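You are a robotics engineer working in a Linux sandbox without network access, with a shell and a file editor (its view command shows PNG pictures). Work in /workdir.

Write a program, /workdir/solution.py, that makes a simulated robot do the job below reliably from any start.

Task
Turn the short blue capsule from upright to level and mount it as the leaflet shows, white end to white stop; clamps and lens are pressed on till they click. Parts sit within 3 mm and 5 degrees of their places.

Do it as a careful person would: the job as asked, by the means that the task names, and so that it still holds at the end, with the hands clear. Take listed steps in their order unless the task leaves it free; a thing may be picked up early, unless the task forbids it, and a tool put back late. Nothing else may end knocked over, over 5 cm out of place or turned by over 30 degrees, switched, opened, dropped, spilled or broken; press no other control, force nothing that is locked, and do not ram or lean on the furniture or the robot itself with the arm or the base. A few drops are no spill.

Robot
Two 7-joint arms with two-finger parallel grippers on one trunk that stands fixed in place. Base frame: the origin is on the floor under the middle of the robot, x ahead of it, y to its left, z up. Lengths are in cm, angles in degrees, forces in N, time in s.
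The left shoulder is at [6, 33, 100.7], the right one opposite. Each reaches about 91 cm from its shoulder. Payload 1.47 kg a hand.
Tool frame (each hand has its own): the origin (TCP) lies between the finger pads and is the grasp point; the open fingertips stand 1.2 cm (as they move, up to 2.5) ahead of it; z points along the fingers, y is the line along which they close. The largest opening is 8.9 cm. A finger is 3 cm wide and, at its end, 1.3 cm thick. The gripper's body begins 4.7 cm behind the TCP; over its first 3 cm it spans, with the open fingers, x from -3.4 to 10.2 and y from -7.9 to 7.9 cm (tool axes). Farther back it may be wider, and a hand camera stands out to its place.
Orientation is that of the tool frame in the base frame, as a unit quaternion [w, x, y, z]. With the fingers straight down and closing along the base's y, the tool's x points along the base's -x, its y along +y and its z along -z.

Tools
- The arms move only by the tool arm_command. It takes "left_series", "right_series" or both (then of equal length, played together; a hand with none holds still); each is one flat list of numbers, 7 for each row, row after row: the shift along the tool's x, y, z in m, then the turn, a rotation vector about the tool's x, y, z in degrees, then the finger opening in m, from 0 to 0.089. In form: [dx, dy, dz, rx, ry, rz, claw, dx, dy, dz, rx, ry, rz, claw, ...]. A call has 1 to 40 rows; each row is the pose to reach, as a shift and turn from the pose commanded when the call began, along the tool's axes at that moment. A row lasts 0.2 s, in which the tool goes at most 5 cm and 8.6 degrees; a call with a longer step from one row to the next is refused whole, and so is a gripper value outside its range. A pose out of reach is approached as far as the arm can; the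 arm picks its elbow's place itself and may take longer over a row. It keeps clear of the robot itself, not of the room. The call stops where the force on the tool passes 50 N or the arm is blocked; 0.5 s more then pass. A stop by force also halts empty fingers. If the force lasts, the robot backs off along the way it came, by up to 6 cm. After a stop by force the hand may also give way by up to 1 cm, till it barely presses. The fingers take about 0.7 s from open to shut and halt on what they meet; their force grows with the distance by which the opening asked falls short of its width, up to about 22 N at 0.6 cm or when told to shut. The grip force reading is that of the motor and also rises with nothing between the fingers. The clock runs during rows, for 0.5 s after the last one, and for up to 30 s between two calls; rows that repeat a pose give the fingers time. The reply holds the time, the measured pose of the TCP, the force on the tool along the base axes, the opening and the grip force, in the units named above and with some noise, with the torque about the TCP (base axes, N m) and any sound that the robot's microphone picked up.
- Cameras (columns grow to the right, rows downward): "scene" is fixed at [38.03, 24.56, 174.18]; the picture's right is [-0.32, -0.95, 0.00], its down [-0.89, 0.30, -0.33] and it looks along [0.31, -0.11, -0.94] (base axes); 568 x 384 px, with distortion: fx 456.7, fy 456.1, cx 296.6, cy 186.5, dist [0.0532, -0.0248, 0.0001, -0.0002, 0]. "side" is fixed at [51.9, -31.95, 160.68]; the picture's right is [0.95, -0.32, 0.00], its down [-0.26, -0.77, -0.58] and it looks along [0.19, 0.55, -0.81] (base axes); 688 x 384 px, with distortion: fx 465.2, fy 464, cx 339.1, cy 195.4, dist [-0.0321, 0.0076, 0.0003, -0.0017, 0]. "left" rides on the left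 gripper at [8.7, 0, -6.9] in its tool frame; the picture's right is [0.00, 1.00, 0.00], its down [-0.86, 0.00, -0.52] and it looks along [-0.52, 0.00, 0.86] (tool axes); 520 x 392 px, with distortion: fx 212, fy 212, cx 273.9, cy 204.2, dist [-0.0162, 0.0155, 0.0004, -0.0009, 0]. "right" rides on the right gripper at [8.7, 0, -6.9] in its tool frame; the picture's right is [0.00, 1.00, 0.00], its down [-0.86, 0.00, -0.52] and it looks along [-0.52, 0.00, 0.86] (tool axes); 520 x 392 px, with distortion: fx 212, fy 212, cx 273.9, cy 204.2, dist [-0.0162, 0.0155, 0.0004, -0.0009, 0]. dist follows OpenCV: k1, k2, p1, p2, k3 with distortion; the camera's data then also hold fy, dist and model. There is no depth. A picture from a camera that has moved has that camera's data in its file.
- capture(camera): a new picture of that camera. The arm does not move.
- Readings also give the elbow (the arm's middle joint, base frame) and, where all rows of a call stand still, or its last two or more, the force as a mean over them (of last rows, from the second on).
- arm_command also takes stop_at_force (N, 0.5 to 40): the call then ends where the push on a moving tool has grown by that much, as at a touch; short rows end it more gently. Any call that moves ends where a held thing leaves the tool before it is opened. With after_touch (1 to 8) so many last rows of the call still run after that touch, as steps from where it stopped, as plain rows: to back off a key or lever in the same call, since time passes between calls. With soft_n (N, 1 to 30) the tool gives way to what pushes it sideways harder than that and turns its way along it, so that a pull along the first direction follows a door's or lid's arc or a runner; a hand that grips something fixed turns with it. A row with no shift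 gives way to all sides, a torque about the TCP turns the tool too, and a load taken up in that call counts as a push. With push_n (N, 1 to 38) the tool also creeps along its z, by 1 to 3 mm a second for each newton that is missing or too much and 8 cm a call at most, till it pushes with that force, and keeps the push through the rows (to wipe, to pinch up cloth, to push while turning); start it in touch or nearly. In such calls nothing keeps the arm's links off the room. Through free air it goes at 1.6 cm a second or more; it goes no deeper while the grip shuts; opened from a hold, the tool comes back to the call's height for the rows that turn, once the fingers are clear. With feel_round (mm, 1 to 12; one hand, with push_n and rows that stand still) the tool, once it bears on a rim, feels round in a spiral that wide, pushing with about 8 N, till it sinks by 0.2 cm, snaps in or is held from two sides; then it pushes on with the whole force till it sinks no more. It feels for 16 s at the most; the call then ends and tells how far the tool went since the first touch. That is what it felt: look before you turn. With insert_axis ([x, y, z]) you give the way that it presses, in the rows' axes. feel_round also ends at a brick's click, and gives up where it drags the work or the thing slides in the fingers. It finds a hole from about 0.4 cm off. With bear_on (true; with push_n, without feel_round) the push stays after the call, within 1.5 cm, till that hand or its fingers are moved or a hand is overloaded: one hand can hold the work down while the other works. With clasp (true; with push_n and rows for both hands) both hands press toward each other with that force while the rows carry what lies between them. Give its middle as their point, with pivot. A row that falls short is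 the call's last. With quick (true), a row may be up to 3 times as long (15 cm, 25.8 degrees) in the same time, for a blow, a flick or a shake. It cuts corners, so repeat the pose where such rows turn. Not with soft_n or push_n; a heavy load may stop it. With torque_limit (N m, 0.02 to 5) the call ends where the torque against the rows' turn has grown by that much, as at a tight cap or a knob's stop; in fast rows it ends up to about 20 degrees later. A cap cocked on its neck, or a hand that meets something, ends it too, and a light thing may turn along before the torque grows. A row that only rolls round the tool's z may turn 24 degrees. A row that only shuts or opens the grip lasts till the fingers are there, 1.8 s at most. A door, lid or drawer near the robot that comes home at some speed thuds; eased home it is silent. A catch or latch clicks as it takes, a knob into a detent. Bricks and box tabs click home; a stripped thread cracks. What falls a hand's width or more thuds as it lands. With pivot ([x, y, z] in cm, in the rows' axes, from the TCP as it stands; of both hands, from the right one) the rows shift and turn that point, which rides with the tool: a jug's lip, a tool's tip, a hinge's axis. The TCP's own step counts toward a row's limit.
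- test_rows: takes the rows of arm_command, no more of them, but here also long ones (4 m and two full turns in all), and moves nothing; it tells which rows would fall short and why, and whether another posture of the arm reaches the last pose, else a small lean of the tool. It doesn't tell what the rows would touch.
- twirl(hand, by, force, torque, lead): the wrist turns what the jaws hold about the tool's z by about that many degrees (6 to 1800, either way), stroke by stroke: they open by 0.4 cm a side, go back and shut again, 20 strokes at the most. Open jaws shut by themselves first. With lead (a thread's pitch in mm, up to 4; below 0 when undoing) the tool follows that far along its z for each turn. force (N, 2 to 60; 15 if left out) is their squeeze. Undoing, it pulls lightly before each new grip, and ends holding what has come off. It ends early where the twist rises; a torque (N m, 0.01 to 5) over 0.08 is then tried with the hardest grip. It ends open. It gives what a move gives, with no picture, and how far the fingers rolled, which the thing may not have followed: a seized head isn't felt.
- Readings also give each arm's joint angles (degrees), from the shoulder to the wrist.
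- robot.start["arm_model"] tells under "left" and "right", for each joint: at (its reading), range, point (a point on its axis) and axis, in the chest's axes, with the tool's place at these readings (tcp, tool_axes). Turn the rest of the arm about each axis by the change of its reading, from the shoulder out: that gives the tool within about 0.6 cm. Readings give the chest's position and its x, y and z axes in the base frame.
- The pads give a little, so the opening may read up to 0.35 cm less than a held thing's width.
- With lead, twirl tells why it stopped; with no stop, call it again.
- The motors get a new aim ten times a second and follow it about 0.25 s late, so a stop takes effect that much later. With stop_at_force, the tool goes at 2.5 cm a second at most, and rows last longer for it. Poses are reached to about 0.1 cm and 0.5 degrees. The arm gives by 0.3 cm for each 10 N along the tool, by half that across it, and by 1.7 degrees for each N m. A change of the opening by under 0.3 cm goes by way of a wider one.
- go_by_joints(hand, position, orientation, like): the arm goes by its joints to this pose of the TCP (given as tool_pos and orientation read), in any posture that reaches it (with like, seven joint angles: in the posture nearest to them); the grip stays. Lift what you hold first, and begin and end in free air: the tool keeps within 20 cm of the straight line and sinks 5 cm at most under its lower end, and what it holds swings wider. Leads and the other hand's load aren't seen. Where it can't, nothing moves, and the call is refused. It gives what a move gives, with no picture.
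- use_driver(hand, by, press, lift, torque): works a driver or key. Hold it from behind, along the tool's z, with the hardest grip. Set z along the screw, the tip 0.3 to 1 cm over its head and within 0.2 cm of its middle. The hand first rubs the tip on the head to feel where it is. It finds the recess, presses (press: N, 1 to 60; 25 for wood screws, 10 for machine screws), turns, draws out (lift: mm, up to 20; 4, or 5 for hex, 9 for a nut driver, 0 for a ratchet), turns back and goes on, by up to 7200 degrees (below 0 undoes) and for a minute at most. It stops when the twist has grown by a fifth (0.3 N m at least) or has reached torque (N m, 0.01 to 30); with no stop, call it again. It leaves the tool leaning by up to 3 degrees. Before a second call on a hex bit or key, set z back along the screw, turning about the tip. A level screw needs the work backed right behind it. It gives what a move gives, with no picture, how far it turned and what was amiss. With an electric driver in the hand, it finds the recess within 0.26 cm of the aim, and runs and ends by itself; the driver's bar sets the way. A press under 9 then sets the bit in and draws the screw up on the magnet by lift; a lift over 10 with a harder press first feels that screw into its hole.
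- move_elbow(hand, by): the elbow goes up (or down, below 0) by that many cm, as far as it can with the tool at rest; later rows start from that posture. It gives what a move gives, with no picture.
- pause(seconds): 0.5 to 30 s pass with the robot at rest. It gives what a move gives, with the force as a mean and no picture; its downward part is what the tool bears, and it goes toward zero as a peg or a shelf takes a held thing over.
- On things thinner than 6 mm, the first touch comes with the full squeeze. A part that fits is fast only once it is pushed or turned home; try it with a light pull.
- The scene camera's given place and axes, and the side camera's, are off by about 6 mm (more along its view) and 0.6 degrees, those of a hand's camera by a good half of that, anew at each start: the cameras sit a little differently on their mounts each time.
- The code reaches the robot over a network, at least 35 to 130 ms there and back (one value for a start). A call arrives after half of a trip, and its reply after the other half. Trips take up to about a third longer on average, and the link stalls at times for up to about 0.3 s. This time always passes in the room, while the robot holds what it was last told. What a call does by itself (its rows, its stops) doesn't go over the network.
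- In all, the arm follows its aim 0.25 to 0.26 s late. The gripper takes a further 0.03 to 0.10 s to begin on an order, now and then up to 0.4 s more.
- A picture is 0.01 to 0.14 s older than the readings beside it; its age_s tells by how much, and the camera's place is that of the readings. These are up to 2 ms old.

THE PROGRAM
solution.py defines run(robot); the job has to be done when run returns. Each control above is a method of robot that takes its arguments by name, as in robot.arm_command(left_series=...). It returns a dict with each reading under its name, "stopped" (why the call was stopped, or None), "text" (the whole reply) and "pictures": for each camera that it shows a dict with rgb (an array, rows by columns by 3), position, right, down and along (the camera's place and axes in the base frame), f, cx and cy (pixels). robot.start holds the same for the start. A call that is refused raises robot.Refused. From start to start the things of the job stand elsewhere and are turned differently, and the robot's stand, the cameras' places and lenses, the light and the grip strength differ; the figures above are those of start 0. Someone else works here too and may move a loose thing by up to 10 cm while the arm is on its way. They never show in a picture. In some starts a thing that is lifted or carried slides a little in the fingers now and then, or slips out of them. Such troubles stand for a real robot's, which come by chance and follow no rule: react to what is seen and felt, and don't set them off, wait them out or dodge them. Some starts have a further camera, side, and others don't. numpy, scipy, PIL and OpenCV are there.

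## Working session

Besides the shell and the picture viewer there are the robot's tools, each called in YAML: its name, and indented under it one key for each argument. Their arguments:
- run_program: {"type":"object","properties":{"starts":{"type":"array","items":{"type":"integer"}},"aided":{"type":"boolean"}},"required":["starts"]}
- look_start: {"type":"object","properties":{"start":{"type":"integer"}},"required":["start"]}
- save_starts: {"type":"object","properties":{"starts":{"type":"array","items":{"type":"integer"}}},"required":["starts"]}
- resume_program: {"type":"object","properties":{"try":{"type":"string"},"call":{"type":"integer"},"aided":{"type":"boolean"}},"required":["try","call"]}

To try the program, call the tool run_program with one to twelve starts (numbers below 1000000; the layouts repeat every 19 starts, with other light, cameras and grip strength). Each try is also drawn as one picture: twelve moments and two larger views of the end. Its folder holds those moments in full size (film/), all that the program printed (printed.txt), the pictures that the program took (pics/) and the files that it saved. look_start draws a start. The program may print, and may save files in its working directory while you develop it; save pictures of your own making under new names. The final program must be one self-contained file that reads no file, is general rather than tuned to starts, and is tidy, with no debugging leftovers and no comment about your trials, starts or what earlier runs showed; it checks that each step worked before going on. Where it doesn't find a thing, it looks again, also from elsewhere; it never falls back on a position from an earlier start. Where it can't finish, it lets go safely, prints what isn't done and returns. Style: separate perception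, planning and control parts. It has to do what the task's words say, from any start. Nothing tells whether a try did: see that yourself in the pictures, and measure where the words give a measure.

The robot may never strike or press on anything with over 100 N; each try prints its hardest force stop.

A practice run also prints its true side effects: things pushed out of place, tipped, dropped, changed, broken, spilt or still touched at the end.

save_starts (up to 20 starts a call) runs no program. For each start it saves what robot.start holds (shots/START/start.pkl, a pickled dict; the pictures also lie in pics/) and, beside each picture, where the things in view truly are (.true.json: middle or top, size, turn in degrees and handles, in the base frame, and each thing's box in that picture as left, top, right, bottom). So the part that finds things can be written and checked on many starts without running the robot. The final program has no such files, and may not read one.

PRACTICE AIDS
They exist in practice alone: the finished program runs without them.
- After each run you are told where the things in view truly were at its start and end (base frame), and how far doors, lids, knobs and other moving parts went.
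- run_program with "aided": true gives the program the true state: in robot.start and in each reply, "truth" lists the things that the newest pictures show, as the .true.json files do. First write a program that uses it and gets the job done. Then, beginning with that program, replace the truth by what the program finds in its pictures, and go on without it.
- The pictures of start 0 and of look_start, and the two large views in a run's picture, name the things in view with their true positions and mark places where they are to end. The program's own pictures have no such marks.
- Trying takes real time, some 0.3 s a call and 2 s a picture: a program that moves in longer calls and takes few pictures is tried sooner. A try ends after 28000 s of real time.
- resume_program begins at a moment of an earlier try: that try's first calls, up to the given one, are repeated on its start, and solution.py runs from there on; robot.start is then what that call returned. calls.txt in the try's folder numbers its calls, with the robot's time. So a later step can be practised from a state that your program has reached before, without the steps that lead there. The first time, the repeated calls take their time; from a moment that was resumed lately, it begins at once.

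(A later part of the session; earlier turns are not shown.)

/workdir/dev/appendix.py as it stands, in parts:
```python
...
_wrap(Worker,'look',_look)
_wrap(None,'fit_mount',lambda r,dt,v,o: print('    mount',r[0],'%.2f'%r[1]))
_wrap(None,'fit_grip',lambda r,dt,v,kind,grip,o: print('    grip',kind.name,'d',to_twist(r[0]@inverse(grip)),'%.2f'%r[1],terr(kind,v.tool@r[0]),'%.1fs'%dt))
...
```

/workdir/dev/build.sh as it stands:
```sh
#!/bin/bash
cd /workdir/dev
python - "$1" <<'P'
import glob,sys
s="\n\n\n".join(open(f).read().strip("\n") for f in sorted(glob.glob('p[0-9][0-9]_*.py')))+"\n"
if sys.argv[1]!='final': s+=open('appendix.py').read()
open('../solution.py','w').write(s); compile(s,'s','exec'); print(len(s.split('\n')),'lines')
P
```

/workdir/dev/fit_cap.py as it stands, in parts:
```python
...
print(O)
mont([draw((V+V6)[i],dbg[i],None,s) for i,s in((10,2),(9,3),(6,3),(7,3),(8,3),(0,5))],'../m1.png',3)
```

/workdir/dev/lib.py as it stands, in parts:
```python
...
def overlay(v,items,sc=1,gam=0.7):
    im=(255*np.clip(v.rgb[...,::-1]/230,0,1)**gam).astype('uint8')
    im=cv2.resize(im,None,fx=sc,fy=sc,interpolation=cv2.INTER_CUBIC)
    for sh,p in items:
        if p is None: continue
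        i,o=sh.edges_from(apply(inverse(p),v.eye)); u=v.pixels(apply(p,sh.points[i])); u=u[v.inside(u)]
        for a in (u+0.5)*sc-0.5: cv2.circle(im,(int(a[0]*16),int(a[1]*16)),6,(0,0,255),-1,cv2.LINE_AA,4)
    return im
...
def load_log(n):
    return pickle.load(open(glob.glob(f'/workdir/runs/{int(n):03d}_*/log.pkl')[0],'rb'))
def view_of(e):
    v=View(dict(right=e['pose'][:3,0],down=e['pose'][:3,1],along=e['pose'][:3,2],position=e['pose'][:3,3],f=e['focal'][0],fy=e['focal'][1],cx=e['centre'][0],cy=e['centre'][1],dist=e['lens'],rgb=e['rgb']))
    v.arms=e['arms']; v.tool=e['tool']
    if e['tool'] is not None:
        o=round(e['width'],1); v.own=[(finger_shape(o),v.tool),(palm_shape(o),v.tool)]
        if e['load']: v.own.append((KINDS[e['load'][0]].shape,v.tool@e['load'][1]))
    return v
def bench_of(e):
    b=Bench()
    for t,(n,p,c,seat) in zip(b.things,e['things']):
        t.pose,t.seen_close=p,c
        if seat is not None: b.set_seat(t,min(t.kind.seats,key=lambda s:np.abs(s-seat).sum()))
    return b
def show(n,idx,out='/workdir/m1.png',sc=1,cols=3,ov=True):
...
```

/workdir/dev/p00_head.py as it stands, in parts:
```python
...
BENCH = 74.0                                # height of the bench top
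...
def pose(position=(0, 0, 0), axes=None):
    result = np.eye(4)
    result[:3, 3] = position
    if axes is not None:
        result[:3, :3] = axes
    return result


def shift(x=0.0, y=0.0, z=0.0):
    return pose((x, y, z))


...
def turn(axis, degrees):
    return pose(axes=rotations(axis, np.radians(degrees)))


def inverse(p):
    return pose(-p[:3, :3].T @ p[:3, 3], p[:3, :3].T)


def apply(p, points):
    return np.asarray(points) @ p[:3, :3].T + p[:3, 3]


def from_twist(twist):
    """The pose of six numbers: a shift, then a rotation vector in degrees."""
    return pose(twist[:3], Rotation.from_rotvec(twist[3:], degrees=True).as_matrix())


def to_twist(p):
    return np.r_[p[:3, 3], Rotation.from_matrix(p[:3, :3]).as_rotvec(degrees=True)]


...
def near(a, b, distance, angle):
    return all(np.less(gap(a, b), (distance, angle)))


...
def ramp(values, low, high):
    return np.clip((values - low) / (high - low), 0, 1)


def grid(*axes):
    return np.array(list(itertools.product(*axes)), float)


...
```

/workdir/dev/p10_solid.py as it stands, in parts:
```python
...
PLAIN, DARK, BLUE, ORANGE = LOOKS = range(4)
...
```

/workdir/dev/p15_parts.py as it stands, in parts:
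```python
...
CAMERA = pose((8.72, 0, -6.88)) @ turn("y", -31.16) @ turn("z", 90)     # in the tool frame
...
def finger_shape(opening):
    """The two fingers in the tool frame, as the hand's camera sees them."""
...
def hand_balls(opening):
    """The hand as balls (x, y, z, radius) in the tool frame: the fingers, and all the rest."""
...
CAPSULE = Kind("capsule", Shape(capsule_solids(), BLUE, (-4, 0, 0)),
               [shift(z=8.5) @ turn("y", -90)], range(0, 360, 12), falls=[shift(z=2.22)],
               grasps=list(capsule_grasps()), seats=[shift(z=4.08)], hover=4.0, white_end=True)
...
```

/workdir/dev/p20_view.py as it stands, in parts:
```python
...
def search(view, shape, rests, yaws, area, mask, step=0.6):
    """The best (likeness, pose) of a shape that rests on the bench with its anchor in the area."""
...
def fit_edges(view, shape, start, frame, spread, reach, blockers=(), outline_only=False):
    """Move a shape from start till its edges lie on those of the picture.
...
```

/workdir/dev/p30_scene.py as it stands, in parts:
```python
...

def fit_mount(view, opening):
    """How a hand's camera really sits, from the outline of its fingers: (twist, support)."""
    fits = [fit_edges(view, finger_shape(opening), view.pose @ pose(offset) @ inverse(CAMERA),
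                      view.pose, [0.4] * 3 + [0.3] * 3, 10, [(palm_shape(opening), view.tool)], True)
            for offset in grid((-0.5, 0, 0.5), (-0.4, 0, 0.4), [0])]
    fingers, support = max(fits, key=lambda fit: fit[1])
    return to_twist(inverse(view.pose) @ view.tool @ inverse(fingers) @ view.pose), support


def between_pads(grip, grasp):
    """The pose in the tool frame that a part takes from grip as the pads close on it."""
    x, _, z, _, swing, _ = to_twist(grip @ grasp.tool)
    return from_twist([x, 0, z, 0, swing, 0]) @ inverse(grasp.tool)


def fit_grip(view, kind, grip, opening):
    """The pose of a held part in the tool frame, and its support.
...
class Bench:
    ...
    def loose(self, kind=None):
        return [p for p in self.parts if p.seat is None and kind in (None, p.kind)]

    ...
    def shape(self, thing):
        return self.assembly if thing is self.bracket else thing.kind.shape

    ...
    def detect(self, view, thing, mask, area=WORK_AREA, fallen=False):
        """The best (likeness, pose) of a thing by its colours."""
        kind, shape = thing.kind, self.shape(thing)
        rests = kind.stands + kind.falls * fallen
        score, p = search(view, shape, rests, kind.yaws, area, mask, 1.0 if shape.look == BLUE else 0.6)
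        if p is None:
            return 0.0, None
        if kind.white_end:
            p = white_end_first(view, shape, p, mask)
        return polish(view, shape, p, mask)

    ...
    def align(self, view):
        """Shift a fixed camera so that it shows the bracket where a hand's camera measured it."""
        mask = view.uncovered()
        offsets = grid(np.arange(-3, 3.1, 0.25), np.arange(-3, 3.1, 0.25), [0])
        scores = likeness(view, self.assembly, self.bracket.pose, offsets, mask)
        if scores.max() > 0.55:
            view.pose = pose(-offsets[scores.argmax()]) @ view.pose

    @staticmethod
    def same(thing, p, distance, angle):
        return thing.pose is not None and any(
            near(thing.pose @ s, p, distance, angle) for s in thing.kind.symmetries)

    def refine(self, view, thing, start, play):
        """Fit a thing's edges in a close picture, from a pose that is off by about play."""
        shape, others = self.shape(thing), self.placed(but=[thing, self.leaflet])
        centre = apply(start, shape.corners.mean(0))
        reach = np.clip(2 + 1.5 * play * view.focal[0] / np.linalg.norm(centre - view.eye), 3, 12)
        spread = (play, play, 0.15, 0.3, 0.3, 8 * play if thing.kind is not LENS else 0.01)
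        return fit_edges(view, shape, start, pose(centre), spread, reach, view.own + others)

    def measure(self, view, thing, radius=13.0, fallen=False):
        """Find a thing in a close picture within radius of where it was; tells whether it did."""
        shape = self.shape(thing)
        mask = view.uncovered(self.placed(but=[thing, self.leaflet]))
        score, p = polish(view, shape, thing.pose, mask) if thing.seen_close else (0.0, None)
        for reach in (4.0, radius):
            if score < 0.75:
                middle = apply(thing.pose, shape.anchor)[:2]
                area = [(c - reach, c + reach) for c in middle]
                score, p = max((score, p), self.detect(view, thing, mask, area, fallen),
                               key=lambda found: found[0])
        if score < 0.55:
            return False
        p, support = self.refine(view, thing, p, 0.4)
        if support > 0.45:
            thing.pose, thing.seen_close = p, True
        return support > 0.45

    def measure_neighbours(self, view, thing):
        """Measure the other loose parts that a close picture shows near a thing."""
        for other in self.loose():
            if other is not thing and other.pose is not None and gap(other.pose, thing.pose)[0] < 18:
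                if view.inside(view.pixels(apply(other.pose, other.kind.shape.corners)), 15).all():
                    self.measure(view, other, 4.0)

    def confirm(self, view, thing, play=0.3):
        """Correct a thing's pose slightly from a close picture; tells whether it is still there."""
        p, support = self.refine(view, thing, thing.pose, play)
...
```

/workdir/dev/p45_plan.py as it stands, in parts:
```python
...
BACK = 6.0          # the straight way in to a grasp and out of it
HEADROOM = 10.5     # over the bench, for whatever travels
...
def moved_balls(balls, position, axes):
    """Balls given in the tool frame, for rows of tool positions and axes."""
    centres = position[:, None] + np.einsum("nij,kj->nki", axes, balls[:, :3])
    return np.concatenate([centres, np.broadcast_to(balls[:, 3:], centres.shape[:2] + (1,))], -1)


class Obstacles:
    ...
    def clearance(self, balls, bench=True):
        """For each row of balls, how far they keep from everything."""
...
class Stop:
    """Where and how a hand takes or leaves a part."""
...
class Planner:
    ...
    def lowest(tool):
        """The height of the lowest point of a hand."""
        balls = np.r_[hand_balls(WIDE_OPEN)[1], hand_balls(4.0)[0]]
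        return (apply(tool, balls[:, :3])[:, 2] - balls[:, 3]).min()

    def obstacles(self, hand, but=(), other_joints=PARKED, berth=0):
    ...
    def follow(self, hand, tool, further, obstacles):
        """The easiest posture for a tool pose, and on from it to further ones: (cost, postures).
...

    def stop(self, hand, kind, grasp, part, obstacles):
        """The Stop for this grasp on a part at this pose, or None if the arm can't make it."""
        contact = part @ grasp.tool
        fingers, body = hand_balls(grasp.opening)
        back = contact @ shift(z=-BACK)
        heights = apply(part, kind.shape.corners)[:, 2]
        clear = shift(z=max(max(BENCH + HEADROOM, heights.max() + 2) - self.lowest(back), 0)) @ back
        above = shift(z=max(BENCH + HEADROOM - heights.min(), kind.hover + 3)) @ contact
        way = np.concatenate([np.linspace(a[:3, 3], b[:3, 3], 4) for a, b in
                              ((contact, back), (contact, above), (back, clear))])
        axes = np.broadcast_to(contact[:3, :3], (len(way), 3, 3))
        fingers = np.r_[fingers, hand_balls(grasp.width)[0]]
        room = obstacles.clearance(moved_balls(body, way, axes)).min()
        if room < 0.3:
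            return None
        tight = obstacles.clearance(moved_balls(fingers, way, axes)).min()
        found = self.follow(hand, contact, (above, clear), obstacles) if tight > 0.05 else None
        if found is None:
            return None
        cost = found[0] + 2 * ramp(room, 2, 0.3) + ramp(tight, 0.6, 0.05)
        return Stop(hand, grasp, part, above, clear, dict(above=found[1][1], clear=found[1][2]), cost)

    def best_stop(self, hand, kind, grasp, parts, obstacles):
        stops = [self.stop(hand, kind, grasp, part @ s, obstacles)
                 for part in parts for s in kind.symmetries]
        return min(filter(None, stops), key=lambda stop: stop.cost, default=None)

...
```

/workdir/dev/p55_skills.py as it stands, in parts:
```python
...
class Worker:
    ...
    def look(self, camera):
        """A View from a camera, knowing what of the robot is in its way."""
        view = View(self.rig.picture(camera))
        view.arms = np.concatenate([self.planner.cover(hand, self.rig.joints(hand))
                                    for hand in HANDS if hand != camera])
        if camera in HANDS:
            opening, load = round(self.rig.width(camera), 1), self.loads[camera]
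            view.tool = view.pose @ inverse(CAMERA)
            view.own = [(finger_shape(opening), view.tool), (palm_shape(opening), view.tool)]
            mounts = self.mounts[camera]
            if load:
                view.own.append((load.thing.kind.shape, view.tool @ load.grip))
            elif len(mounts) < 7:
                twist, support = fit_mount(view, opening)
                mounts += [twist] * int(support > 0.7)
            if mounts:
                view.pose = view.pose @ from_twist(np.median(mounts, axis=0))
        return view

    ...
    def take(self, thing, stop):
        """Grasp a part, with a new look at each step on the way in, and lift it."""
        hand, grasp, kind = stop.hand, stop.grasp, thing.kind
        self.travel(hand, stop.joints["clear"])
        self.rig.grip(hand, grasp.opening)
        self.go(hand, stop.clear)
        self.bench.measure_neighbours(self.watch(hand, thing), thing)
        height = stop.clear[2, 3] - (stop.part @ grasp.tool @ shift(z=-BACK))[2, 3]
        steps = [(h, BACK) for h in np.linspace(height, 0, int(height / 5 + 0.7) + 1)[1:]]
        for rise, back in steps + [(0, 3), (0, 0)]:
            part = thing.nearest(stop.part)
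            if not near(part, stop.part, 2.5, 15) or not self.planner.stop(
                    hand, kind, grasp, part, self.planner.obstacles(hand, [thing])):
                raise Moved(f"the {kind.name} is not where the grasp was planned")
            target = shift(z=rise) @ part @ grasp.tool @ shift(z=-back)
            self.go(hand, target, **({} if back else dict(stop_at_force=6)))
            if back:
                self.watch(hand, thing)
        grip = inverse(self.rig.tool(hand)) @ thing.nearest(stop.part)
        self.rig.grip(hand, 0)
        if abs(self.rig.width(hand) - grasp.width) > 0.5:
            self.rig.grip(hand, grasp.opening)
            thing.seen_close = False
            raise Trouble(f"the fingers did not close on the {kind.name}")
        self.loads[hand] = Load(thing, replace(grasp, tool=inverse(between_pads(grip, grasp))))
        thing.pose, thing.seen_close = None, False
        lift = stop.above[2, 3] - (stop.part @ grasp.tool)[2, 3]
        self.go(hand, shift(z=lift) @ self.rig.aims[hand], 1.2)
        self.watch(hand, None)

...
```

View /workdir/m1.png

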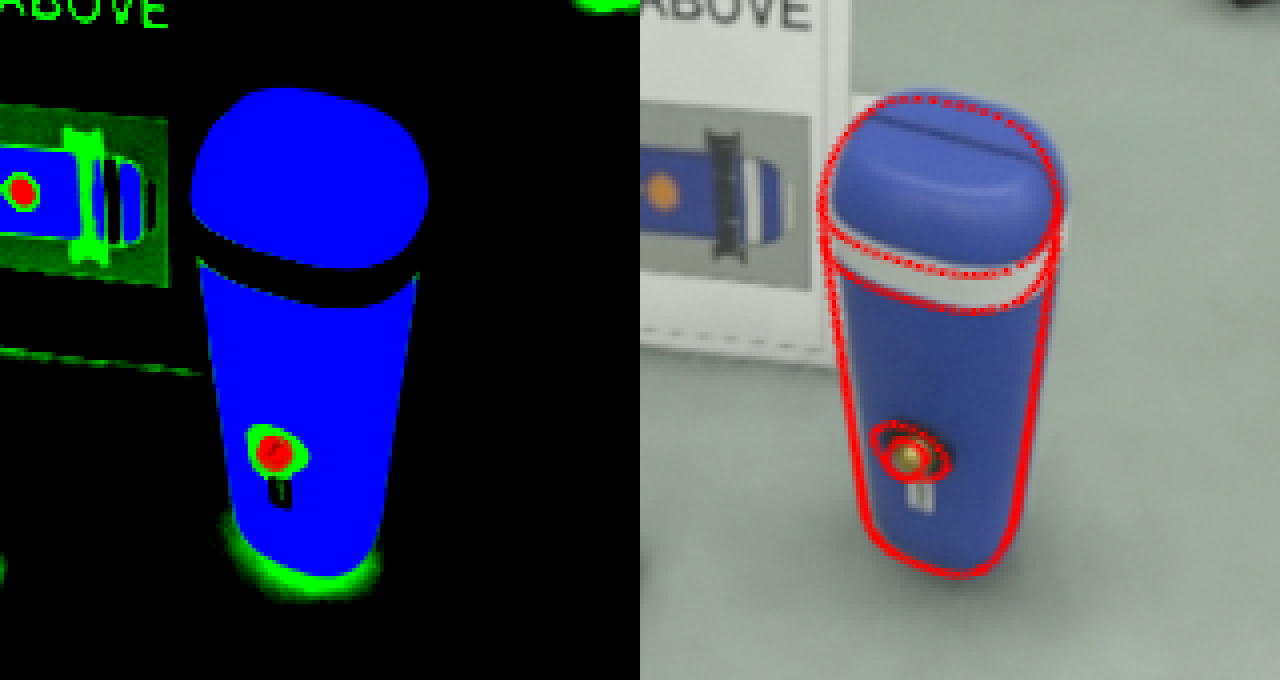

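```bash
cd /workdir/dev; export OMP_NUM_THREADS=1 OPENBLAS_NUM_THREADS=1; cat > ed.py <<'E'
def sub(f,*pairs):
    s=open(f).read()
    for a,b in zip(pairs[::2],pairs[1::2]):
        assert s.count(a)==1,(f,s.count(a),a)
        s=s.replace(a,b)
    open(f,'w').write(s)
def between(f,a,b,new):
    s=open(f).read(); i=s.index(a); j=s.index(b,i) if b else len(s)
    open(f,'w').write(s[:i]+new+s[j:])
E
python - <<'E'
from ed import *
between('p30_scene.py','def fit_mount','def between_pads','''def fit_mount(view, opening):
    """How a hand's camera is off its nominal place, from the fingers' outline: (twist, support)."""
    fits = [fit_edges(view, finger_shape(opening), pose(view.pose[:3, :3] @ offset) @ view.tool,
                      view.pose, [0.4] * 3 + [0.3] * 3, 10, view.own[1:2], outline_only=True)
            for offset in grid((-0.5, 0, 0.5), (-0.4, 0, 0.4), [0])]
    tool, support = max(fits, key=lambda fit: fit[1])
    return to_twist(inverse(tool @ CAMERA) @ view.pose), support


''')
sub('p30_scene.py','''        score, p = search(view, shape, rests, kind.yaws, area, mask, 1.0 if shape.look == BLUE else 0.6)
        if p is None:
            return 0.0, None
''','''        _, p = search(view, shape, rests, kind.yaws, area, mask, 1.0 if shape.look == BLUE else 0.6)
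        if p is None:
            return 0.0, None
        if kind is CAPSULE:     # which way the small stud faces only shows in finer steps
            area = [(c - 1.3, c + 1.3) for c in apply(p, shape.anchor)[:2]]
            finer = search(view, shape, rests, kind.yaws, area, mask, 0.25)[1]
            p = p if finer is None else finer
''',
'''        return fit_edges(view, shape, start, pose(centre), spread, reach, view.own + others)
''','''        p, support = fit_edges(view, shape, start, pose(centre), spread, reach, view.own + others)
        x, y, _, _, _, yaw = to_twist(pose(-centre) @ p @ inverse(start) @ pose(centre))
        return pose(centre + (x, y, 0)) @ turn("z", yaw) @ pose(-centre) @ start, support
''',"spread = (play, play, 0.15, 0.3, 0.3,","spread = (play, play, 0.1, 0.3, 0.3,")
sub('p55_skills.py',"view.tool = view.pose @ inverse(CAMERA)","view.tool = self.rig.tool(camera)",
"view.pose = view.pose @ from_twist(np.median(mounts, axis=0))","view.pose = view.tool @ CAMERA @ from_twist(np.median(mounts, axis=0))",
'''            if not near(part, stop.part, 2.5, 15) or not self.planner.stop(
                    hand, kind, grasp, part, self.planner.obstacles(hand, [thing])):
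''','''            if not near(part, stop.part, 2.5, 15) or not self.planner.fits(hand, grasp, thing, part):
''')
between('p45_plan.py','    def stop(','    def best_stop(','''    @staticmethod
    def room(grasp, tools, obstacles):
        """How far the hand's body, and its fingers, keep from things on the way through tools."""
        fingers, body = hand_balls(grasp.opening)
        way = np.concatenate([np.linspace(a[:3, 3], b[:3, 3], 4) for a, b in zip(tools, tools[1:])])
        axes = np.broadcast_to(tools[0][:3, :3], (len(way), 3, 3))
        return [obstacles.clearance(moved_balls(balls, way, axes)).min()
                for balls in (body, np.r_[fingers, hand_balls(grasp.width)[0]])]

    def fits(self, hand, grasp, thing, part):
        """Whether there is still room for a grasp, now that its part is known better."""
        contact = part @ grasp.tool
        tools = (contact @ shift(z=-BACK), contact)
        return min(self.room(grasp, tools, self.obstacles(hand, [thing]))) > -0.05

    def stop(self, hand, kind, grasp, part, obstacles):
        """The Stop for this grasp on a part at this pose, or None if the arm can't make it."""
        contact, heights = part @ grasp.tool, apply(part, kind.shape.corners)[:, 2]
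        back = contact @ shift(z=-BACK)
        if contact[2, 2] > 0.05:
            return None
        clear = shift(z=max(max(BENCH + HEADROOM, heights.max() + 2) - self.lowest(back), 0)) @ back
        above = shift(z=max(BENCH + HEADROOM - heights.min(), kind.hover + 3)) @ contact
        wide, tight = self.room(grasp, (above, contact, back, clear), obstacles)
        if wide < 0.4 or tight < 0.08:
            return None
        found = self.follow(hand, contact, (above, clear), obstacles)
        if found is None:
            return None
        cost = found[0] + 2 * ramp(wide, 2, 0.4) + ramp(tight, 0.4, 0.08)
        return Stop(hand, grasp, part, above, clear, dict(above=found[1][1], clear=found[1][2]), cost)

''')
sub('p60_job.py','''                        return
''','''                        return
            if self.bench.loose(kind):
                break
''')
sub('appendix.py',"print('    mount',r[0],'%.2f'%r[1]))","print('    mount',r[0],'%.2f'%r[1]) if r[1]<0.75 else None)")
E
./build.sh
```

```text
1715 lines
```

run_program:
  starts: [0,1,2,4]
  aided: true

```text
start 0: the program ran to its end; ended at 79 s after 40 calls; force stops 0; side effects: cm capsule is still touched; picture: runs/017_start0/film.png
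truly, at the start (base frame, cm): capsule bracket middle [71.2, 9.4, 76.6], turned 128.0 degrees; short blue capsule middle [60.4, -7.0, 82.5], turned -173.0 degrees; black strap clamp middle [66.9, 38.8, 77.5], turned -77.0 degrees; black strap clamp middle [63.8, 25.6, 77.5], turned -88.0 degrees; orange lens middle [68.0, 46.0, 75.1], turned -35.0 degrees
truly, at the end (base frame, cm): capsule bracket middle [71.2, 9.4, 76.6], turned 128.0 degrees; short blue capsule middle [71.2, 9.4, 87.5], turned 128.0 degrees; black strap clamp middle [66.9, 38.8, 77.5], turned -77.0 degrees; black strap clamp middle [63.8, 25.6, 77.5], turned -88.0 degrees; orange lens middle [68.0, 46.0, 75.1], turned -35.0 degrees; leaflet middle [100.3, 9.1, 87.3], turned -86.0 degrees
[-0.15 -0.03 -0.04] F[-0.7, -0.5, 0.5] w8.92   
  look 5 left 0.9s [-0.06  0.13 -0.12  0.1   0.01 -0.05]
    refine capsule [60.8  -7.06 82.5 ] d [ 0.   -0.07  0.02 -0.  ] 0.72 ERR [ 0.   -0.11  0.01 -1.83  0.   -0.  ] tilt90
   #26 t=58.4 l rows5  at [54.67 -7.59 90.74] e[-0.06  0.02  0.11] F[-0.2, 0.3, -0.2] w8.92   
  look 6 left 0.9s [-0.05  0.13 -0.12  0.08 -0.02 -0.05]
    refine capsule [60.71 -7.05 82.5 ] d [ 0.    0.01  0.09 -0.  ] 0.81 ERR [ 0.   -0.09  0.1  -3.27  0.   -0.  ] tilt90
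   #28 t=61.0 l rows5  at [54.53 -7.38 86.06] e[-0.09  0.07  0.04] F[-0.2, -0.2, -1.1] w8.92   
  look 7 left 0.9s [-0.06  0.12 -0.11  0.08  0.01 -0.05]
    refine capsule [60.68 -7.03 82.5 ] d [0.   0.02 0.03 0.  ] 0.82 ERR [ 0.   -0.07  0.12 -2.86  0.   -0.  ] tilt90
   #30 t=63.5 l rows4  at [57.2  -7.18 84.52] e[ 0.01  0.11 -0.  ] F[0.6, 0.3, 0.8] w8.92   
  look 8 left 0.9s 
    refine capsule [60.85 -6.98 82.5 ] d [ 0.    0.04 -0.17  0.  ] 0.80 ERR [ 0.   -0.04 -0.04 -1.79  0.   -0.  ] tilt90
   #32 t=66.6 l rows4 {'stop_at_force': 6} at [59.99 -7.01 82.93] e[ 0.05  0.06 -0.09] F[0.1, 0.0, 0.4] w8.92   
   #33 t=68.1 l rows1  at [59.95 -7.06 82.95] e[ 0.01  0.01 -0.07] F[-1.0, -0.2, 0.0] w5.62   
   #34 t=70.8 l rows11  at [60.08 -6.98 93.51] e[0.14 0.09 0.01] F[-0.7, -0.6, -2.1] w5.62   
  look 9 left 0.0s 
    grip capsule d [-0.05 -0.02  0.53 -0.05  1.85 -0.03] 0.60 ERR [  -0.27   -0.32    1.26 -161.77    0.11   -2.58] tilt90 2.2s
== mount
   #36 t=75.1 l goj  at [61.9   0.79 87.81] e[ 0.05 -0.02 -0.12] F[0.9, -0.2, -1.3] w5.62 q[ 27  29  11 100 -52  43 -60]  
   #37 t=76.6 l goj  at [64.63  4.69 86.23] e[-0.05 -0.15 -0.04] F[-0.3, -0.1, -2.5] w5.62 q[ 21  31   6  97 -12  38 -58]  
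   #38 t=78.1 l goj  at [70.96  9.71 87.86] e[ 0.02 -0.1  -0.21] F[0.1, 0.5, -2.1] w5.62 q[ 15  34   2  93  28  33 -57]  
   #39 t=79.3 l rows3  at [70.97  9.75 87.87] e[ 0.03 -0.06 -0.2 ] F[-1.1, -0.8, -0.8] w5.62   
  look 10 left 0.0s 
    grip capsule d [ 0.02 -0.   -0.18  0.19  0.72 -0.14] 0.67 ERR [-0.17 -0.06 -0.41 -0.12  0.71 -0.17] tilt2 0.1s
    refine bracket [71.34  9.32 74.  ] d [0. 0. 0. 0.] 0.00 ERR [-0.15 -0.06  0.    0.    0.   -0.36] tilt0
    detect bracket 0.00 None  0.0s
    detect bracket 0.64 [49.94  0.76 74.  ] ERR [   6.28   22.08    0.     -0.     -0.   -120.5 ] tilt0 0.5s
    refine bracket [50.06  0.57 74.  ] d [ 0.1  -0.21  0.    2.34] 0.04 ERR [   6.05   22.1     0.     -0.     -0.   -118.16] tilt0
Trying again: the bracket is no longer where it was.

start 1: the program ran to its end; ended at 62 s after 23 calls; force stops 0; side effects: none; picture: runs/017_start1/film.png
truly, at the start (base frame, cm): capsule bracket middle [69.3, -12.3, 76.6], turned 156.0 degrees; short blue capsule middle [71.8, -38.5, 82.5], turned 174.0 degrees; black strap clamp middle [64.6, 20.5, 77.5], turned -126.0 degrees; black strap clamp middle [64.8, 5.7, 77.5], turned -111.0 degrees; orange lens middle [75.3, 18.4, 75.1], turned 23.0 degrees
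truly, at the end (base frame, cm): capsule bracket middle [69.3, -12.3, 76.6], turned 156.0 degrees; short blue capsule middle [71.8, -38.5, 82.5], turned 174.0 degrees; black strap clamp middle [64.6, 20.5, 77.5], turned -126.0 degrees; black strap clamp middle [64.8, 5.7, 77.5], turned -111.0 degrees; orange lens middle [75.3, 18.4, 75.1], turned 23.0 degrees
8 t=27.4 r goj  at [ 46.58 -51.03 103.48] e[-0.05  0.01 -0.01] F[-0.3, 1.1, -0.5] w8.87 q[-23 -21  -1 133   0  48   0]  
   #9 t=28.8 r goj  at [ 51.46 -35.32 102.12] e[0.1  0.06 0.07] F[-0.1, 0.9, -0.3] w8.87 q[ -3 -27   0 151   0  17   0]  
   #10 t=30.2 r goj  at [ 46.57 -20.01 102.57] e[0.05 0.01 0.07] F[-0.4, 0.3, -0.7] w8.87 q[ 19 -34   0 170   4 -15  -3]  
   #11 t=31.8 r goj  at [ 52.61 -18.19  95.31] e[ 0.04  0.04 -0.23] F[0.1, 0.4, -0.9] w8.87 q[ 21  -4  -3 161   2 -36  -2]  
   #12 t=33.1 r goj  at [ 55.14 -17.19  84.55] e[0.04 0.08 0.03] F[0.7, 0.6, 0.6] w8.87 q[ 20  26  -2 152   0 -57   1]  
   #13 t=34.4 r rows3  at [ 55.11 -17.21  84.55] e[0.01 0.06 0.03] F[-1.2, 0.9, -0.8] w8.87   
  look 2 right 1.0s [-0.36  0.08 -0.03  0.05  0.07  0.23]
    detect bracket 0.82 [ 69.21 -12.35  74.  ] ERR [ 0.06  0.08  0.    0.    0.   -0.5 ] tilt0 2.1s
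    refine bracket [ 69.34 -12.22  74.  ] d [-0.07 -0.18  0.    0.1 ] 0.92 ERR [-0.01 -0.09  0.    0.    0.   -0.4 ] tilt0
== inspect
   #15 t=39.4 r goj  at [ 51.34 -18.53  92.49] e[-0.02 -0.01  0.01] F[0.0, 0.4, 0.6] w8.87 q[ 20   2  -2 163   0 -44   0]  
   #16 t=40.7 r goj  at [ 56.73 -37.8   91.5 ] e[-0.11  0.01 -0.06] F[0.0, 0.1, 0.0] w8.87 q[ -1   9  -5 156  -2 -44   2]  
   #17 t=41.9 r rows3  at [ 56.8  -37.76  91.52] e[-0.04  0.05 -0.04] F[0.5, 0.6, -0.7] w8.87   
  look 3 right 0.9s [-0.35  0.07 -0.03  0.03  0.05  0.24]
    detect capsule 0.93 [ 72.2  -38.45  82.5 ] ERR [  0.     0.09   0.01 171.     0.     0.  ] tilt90 1.3s
    refine capsule [ 72.19 -38.59  82.5 ] d [0.   0.14 0.02 0.  ] 0.69 ERR [  0.    -0.05   0.01 171.27   0.     0.  ] tilt90
Trying again: no grasp reaches the capsule.
   #19 t=47.6 r rows4  at [ 56.7  -37.76  95.51] e[-0.14  0.05  0.01] F[0.5, -0.3, -0.6] w8.87   
Trying again: no grasp reaches the capsule.
Trying again: no grasp reaches the capsule.
Trying again: no grasp reaches the capsule.
Trying again: no grasp reaches the capsule.
Trying again: no grasp reaches the capsule.
   #20 t=57.8 r goj  at [ 52.77 -37.47 103.37] e[-0.03 -0.01 -0.1 ] F[-0.7, 0.5, -1.1] w8.87 q[ -1 -24  -2 161   8 -16  -7]  
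   #21 t=59.3 r goj  at [ 52.51 -47.47 102.57] e[ 0.06 -0.07  0.08] F[-0.1, -0.6, 0.2] w8.87 q[-17 -21   0 146   6  16  -6]  
   #22 t=60.7 r goj  at [ 45.76 -56.26 103.61] e[-0.04  0.07 -0.01] F[-0.6, 0.0, -0.3] w8.87 q[-29 -18  -2 130   2  48  -2]  
   #23 t=62.3 r goj  at [ 34.41 -61.41 107.37] e[-0.02  0.03  0.03] F[-1.2, 0.6, 0.3] w8.87 q[-44 -15  -1 115   0  80   0]

start 2: the program ran to its end; ended at 10 s after 7 calls; force stops 0; side effects: none; picture: runs/017_start2/film.png
truly, at the start (base frame, cm): capsule bracket middle [63.2, 2.2, 76.6], turned 81.0 degrees; short blue capsule middle [61.8, -14.0, 82.5], turned -166.0 degrees; black strap clamp middle [62.7, 36.5, 77.5], turned -85.0 degrees; black strap clamp middle [56.4, 29.6, 77.5], turned -95.0 degrees; orange lens middle [60.6, 21.7, 75.1], turned -4.0 degrees
truly, at the end (base frame, cm): capsule bracket middle [63.2, 2.2, 76.6], turned 81.0 degrees; short blue capsule middle [61.8, -14.0, 82.5], turned -166.0 degrees; black strap clamp middle [62.7, 36.5, 77.5], turned -85.0 degrees; black strap clamp middle [56.4, 29.6, 77.5], turned -95.0 degrees; orange lens middle [60.6, 21.7, 75.1], turned -4.0 degrees
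== overview
   #1 t=2.4 r goj  at [ 49.23 -37.99 104.07] e[-0.05  0.    0.05] F[-0.2, -0.5, -0.1] w8.91 q[ -4  -8  -2 114  -1  74 -74]  
   #2 t=4.8 r goj  at [ 34.57 -61.47 107.38] e[ 0.06 -0.07 -0.02] F[0.2, 0.4, 0.9] w8.91 q[-42 -15  -2 115   0  80   0]  
   #3 t=6.6 l goj  at [ 37.4   41.24 111.57] e[-0.02 -0.04  0.01] F[0.2, 0.3, 0.3] w8.89 q[ 36 -42 -31 122 -24  91 -92]  
   #4 t=8.4 l goj  at [ 36.87  49.78 111.71] e[-0.06 -0.02 -0.03] F[0.0, -0.1, 0.6] w8.89 q[ -4 -28 -15 118 -12  86 -46]  
   #5 t=10.1 l goj  at [ 34.46  61.39 107.54] e[-0.05 -0.01  0.14] F[-0.2, 0.1, -0.1] w8.89 q[-44 -15  -1 115   0  80   0]  
  look 0 scene 0.0s 
  look 1 side 0.0s 
    detect bracket 0.77 [64.4   2.07 74.  ] ERR [ 0.06 -1.21  0.    0.    0.   -1.  ] tilt0 4.9s
    detect bracket 0.25 [82.58 34.73 74.  ] ERR [ 35.16 -14.05   0.     0.     0.   -62.  ] tilt0 1.4s
    detect capsule 1.01 [ 63.2 -14.3  82.5] ERR [ 0.   -0.63 -0.89 -2.    0.   -0.  ] tilt90 0.8s
    detect capsule 0.00 None  0.0s
    detect clamp 0.97 [63.8 36.4 74. ] ERR [-0.2  -1.09  0.05  0.    0.   -0.5 ] tilt0 1.0s
    detect clamp 0.21 [74.  39.2 74. ] ERR [  1.7  -11.49   0.05   0.     0.    43.  ] tilt0 0.2s
    detect clamp 0.98 [57.4 29.6 74. ] ERR [ 0.09 -1.    0.05  0.    0.    0.5 ] tilt0 0.5s
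    detect clamp 0.21 [74.  39.2 74. ] ERR [  1.7  -11.49   0.05   0.     0.    43.  ] tilt0 0.1s
    detect lens 0.87 [62.  21.6 74. ] ERR [1.4  0.08 0.   0.   0.   0.  ] tilt0 0.0s
    detect lens 0.00 None  0.0s
== sweep
== inspect
Trying again: the right arm has no free path.
== inspect
Trying again: the right arm has no free path.
== inspect
Trying again: the right arm has no free path.
== inspect
Trying again: the right arm has no free path.
== inspect
Trying again: the right arm has no free path.
== inspect
Trying again: the right arm has no free path.

start 4: the program ran to its end; ended at 87 s after 42 calls; force stops 0; side effects: cm capsule is still touched; picture: runs/017_start4/film.png
truly, at the start (base frame, cm): capsule bracket middle [67.5, -8.0, 76.6], turned -101.0 degrees; short blue capsule middle [62.5, -39.1, 82.5], turned -168.0 degrees; black strap clamp middle [64.5, 18.0, 77.5], turned -117.0 degrees; black strap clamp middle [67.4, 6.4, 77.5], turned -97.0 degrees; orange lens middle [67.4, 25.2, 75.1], turned 38.0 degrees
truly, at the end (base frame, cm): capsule bracket middle [67.5, -8.0, 76.6], turned -101.0 degrees; short blue capsule middle [67.6, -8.2, 86.9], turned -101.0 degrees; black strap clamp middle [64.5, 18.0, 77.5], turned -117.0 degrees; black strap clamp middle [67.4, 6.4, 77.5], turned -97.0 degrees; orange lens middle [67.4, 25.2, 75.1], turned 38.0 degrees; leaflet middle [94.8, 0.8, 87.3], turned -85.0 degrees
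0.4, 0.1, -0.7] w8.88   
  look 4 right 0.9s [ 0.17  0.2  -0.32  0.08  0.06  0.21]
    refine capsule [ 62.58 -39.16  82.5 ] d [ 0.   -0.17  0.17  0.  ] 0.88 ERR [ 0.   -0.08  0.34 -2.29  0.   -0.  ] tilt90
   #27 t=62.3 r rows5  at [ 56.64 -40.22  95.37] e[ 0.08 -0.03  0.13] F[0.3, 0.7, 0.3] w8.88   
  look 5 right 0.9s [ 0.17  0.21 -0.32  0.09  0.05  0.2 ]
    refine capsule [ 62.58 -38.99  82.5 ] d [ 0.    0.16 -0.03  0.  ] 0.82 ERR [ 0.    0.09  0.3  -1.06  0.   -0.  ] tilt90
   #29 t=64.9 r rows5  at [ 56.59 -40.06  90.6 ] e[ 0.    0.09 -0.03] F[1.0, 0.3, 0.0] w8.88   
  look 6 right 0.9s [ 0.18  0.21 -0.32  0.1   0.05  0.21]
    refine capsule [ 62.62 -39.03  82.5 ] d [ 0.   -0.05 -0.03  0.  ] 0.96 ERR [ 0.    0.04  0.27 -0.78  0.   -0.  ] tilt90
   #31 t=67.7 r rows5  at [ 56.76 -40.27  86.16] e[ 0.13 -0.05  0.14] F[0.7, -0.6, 0.4] w8.88   
  look 7 right 0.9s [ 0.17  0.21 -0.32  0.09  0.05  0.2 ]
    refine capsule [ 62.67 -39.11  82.5 ] d [ 0.   -0.08 -0.04 -0.  ] 0.97 ERR [ 0.   -0.04  0.24 -1.11  0.   -0.  ] tilt90
   #33 t=70.2 r rows4  at [ 59.32 -39.87  84.39] e[ 0.09 -0.1  -0.13] F[0.1, -0.7, -0.8] w8.88   
  look 8 right 0.9s [ 0.17  0.2  -0.32  0.07  0.06  0.2 ]
    refine capsule [ 62.69 -39.15  82.5 ] d [ 0.   -0.05 -0.02  0.  ] 0.93 ERR [ 0.   -0.09  0.22 -0.57  0.   -0.  ] tilt90
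   #35 t=73.2 r rows4 {'stop_at_force': 6} at [ 61.81 -39.27  83.07] e[0.   0.06 0.05] F[-0.4, -0.5, 0.0] w8.88   
   #36 t=74.8 r rows1  at [ 61.82 -39.27  83.09] e[0.01 0.06 0.07] F[-0.3, -0.5, 0.5] w5.59   
   #37 t=77.6 r rows11  at [ 61.89 -39.43  93.69] e[ 0.08 -0.1   0.19] F[-0.4, -0.3, -0.9] w5.59   
  look 9 right 0.0s 
    grip capsule d [ 0.16  0.02  0.12  0.04 -0.38  0.06] 0.74 ERR [  -0.07   -0.25    0.46 -133.54   -0.29    0.6 ] tilt90 1.9s
== mount
   #39 t=83.2 r goj  at [ 69.48 -21.89  94.04] e[-0.12 -0.04 -0.06] F[0.4, -0.6, -1.7] w5.59 q[  3  19   0 111  82  34 -24]  
   #40 t=85.8 r goj  at [67.53 -8.95 87.52] e[ 0.02 -0.13 -0.12] F[0.4, 1.0, -1.5] w5.59 q[ 14  34   0  91  38  48 -89]  
   #41 t=86.9 r rows3  at [67.54 -8.9  87.57] e[ 0.03 -0.08 -0.07] F[-0.9, -0.5, -1.2] w5.59   
  look 10 right 0.0s 
    grip capsule d [ 0.01 -0.01  0.05  0.04 -0.46  0.07] 0.79 ERR [-0.09  0.08  0.1  -0.18 -0.59  0.01] tilt0 0.1s
    refine bracket [67.67 -8.07 74.  ] d [ 0. -0.  0.  0.] 0.00 ERR [0.04 0.19 0.   0.   0.   0.07] tilt0
    detect bracket 0.00 None  0.0s
    detect bracket 0.00 None  0.0s
Trying again: the bracket is no longer where it was.
```

```bash
cd /workdir/dev; export OMP_NUM_THREADS=1 OPENBLAS_NUM_THREADS=1; python - <<'E'
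from ed import *
sub('lib.py','''    return pickle.load(open(glob.glob(f'/workdir/runs/{int(n):03d}_*/log.pkl')[0],'rb'))''','''    n=str(n).split('_'); return pickle.load(open(glob.glob(f'/workdir/runs/{int(n[0]):03d}_'+('*' if len(n)==1 else 'start'+n[1])+'/log.pkl')[0],'rb'))''')
exec(open('lib.py').read())
show('17_0',[4,8,9,10],'../m1.png',cols=4,ov=False); a=cv2.imread('../m1.png')
show('17_4',[4,8,9,10],'../m1.png',cols=4,ov=False); b=cv2.imread('../m1.png')
show('17_1',[2,3,3,3],'../m1.png',cols=4,ov=False); c=cv2.imread('../m1.png')
cv2.imwrite('../m1.png',np.vstack([a,b,c]))
E
```

```text
(no output)
```

View /workdir/m1.png

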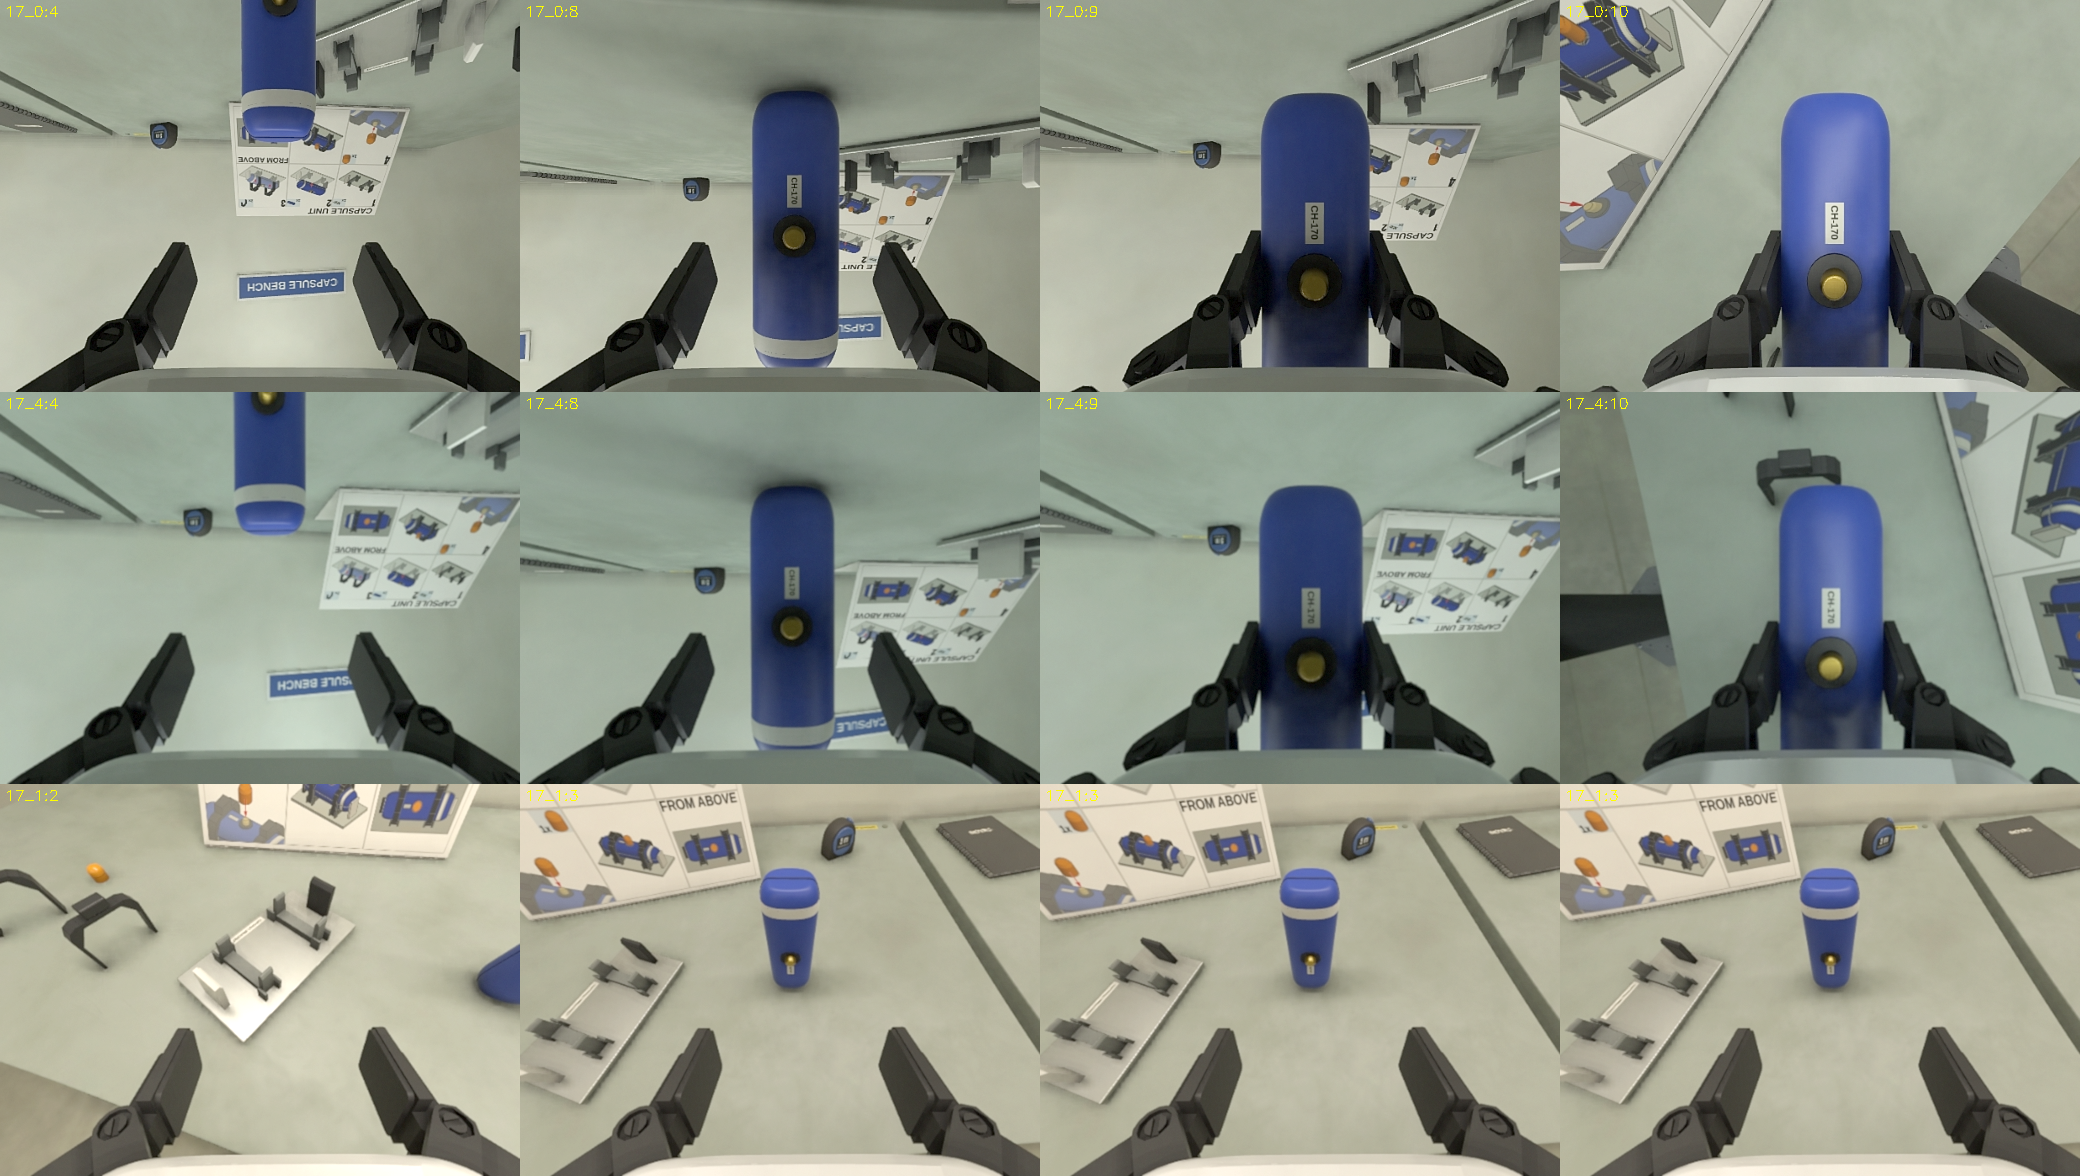

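```bash
cd /workdir/dev; export OMP_NUM_THREADS=1 OPENBLAS_NUM_THREADS=1; python - <<'E'
exec(open('lib.py').read())
ims=[]
for n,i in(('17_0',9),('17_0',10),('17_4',8),('17_4',10)):
    e=load_log(n)[i]; v=view_of(e)
    if e['load']:
        g,s=fit_grip(v,CAPSULE,e['load'][1],e['width']); p=v.tool@g
    else: p,s=bench_of(e).refine(v,bench_of(e).parts[0],e['things'][2][1],0.3)
    print(s,e['width'],to_twist(inverse(v.tool)@p))
    ims.append(overlay(v,[(CAPSULE.shape,p)]+v.own[:1],3,0.55)[200:1150,560:1080])
cv2.imwrite('../m1.png',np.hstack(ims))
E
```

```text
0.5957446808510638 5.62 [ -0.08  -0.02   1.49   0.02 151.76  -0.08]
0.6691729323308271 5.62 [ -0.03  -0.03   1.32   0.26 152.48   0.13]
0.0 8.88 [ -0.09   0.11   3.92   0.11 149.78   0.05]
0.7925925925925926 5.59 [  0.19   0.01   1.23  -0.14 148.85   0.16]
```

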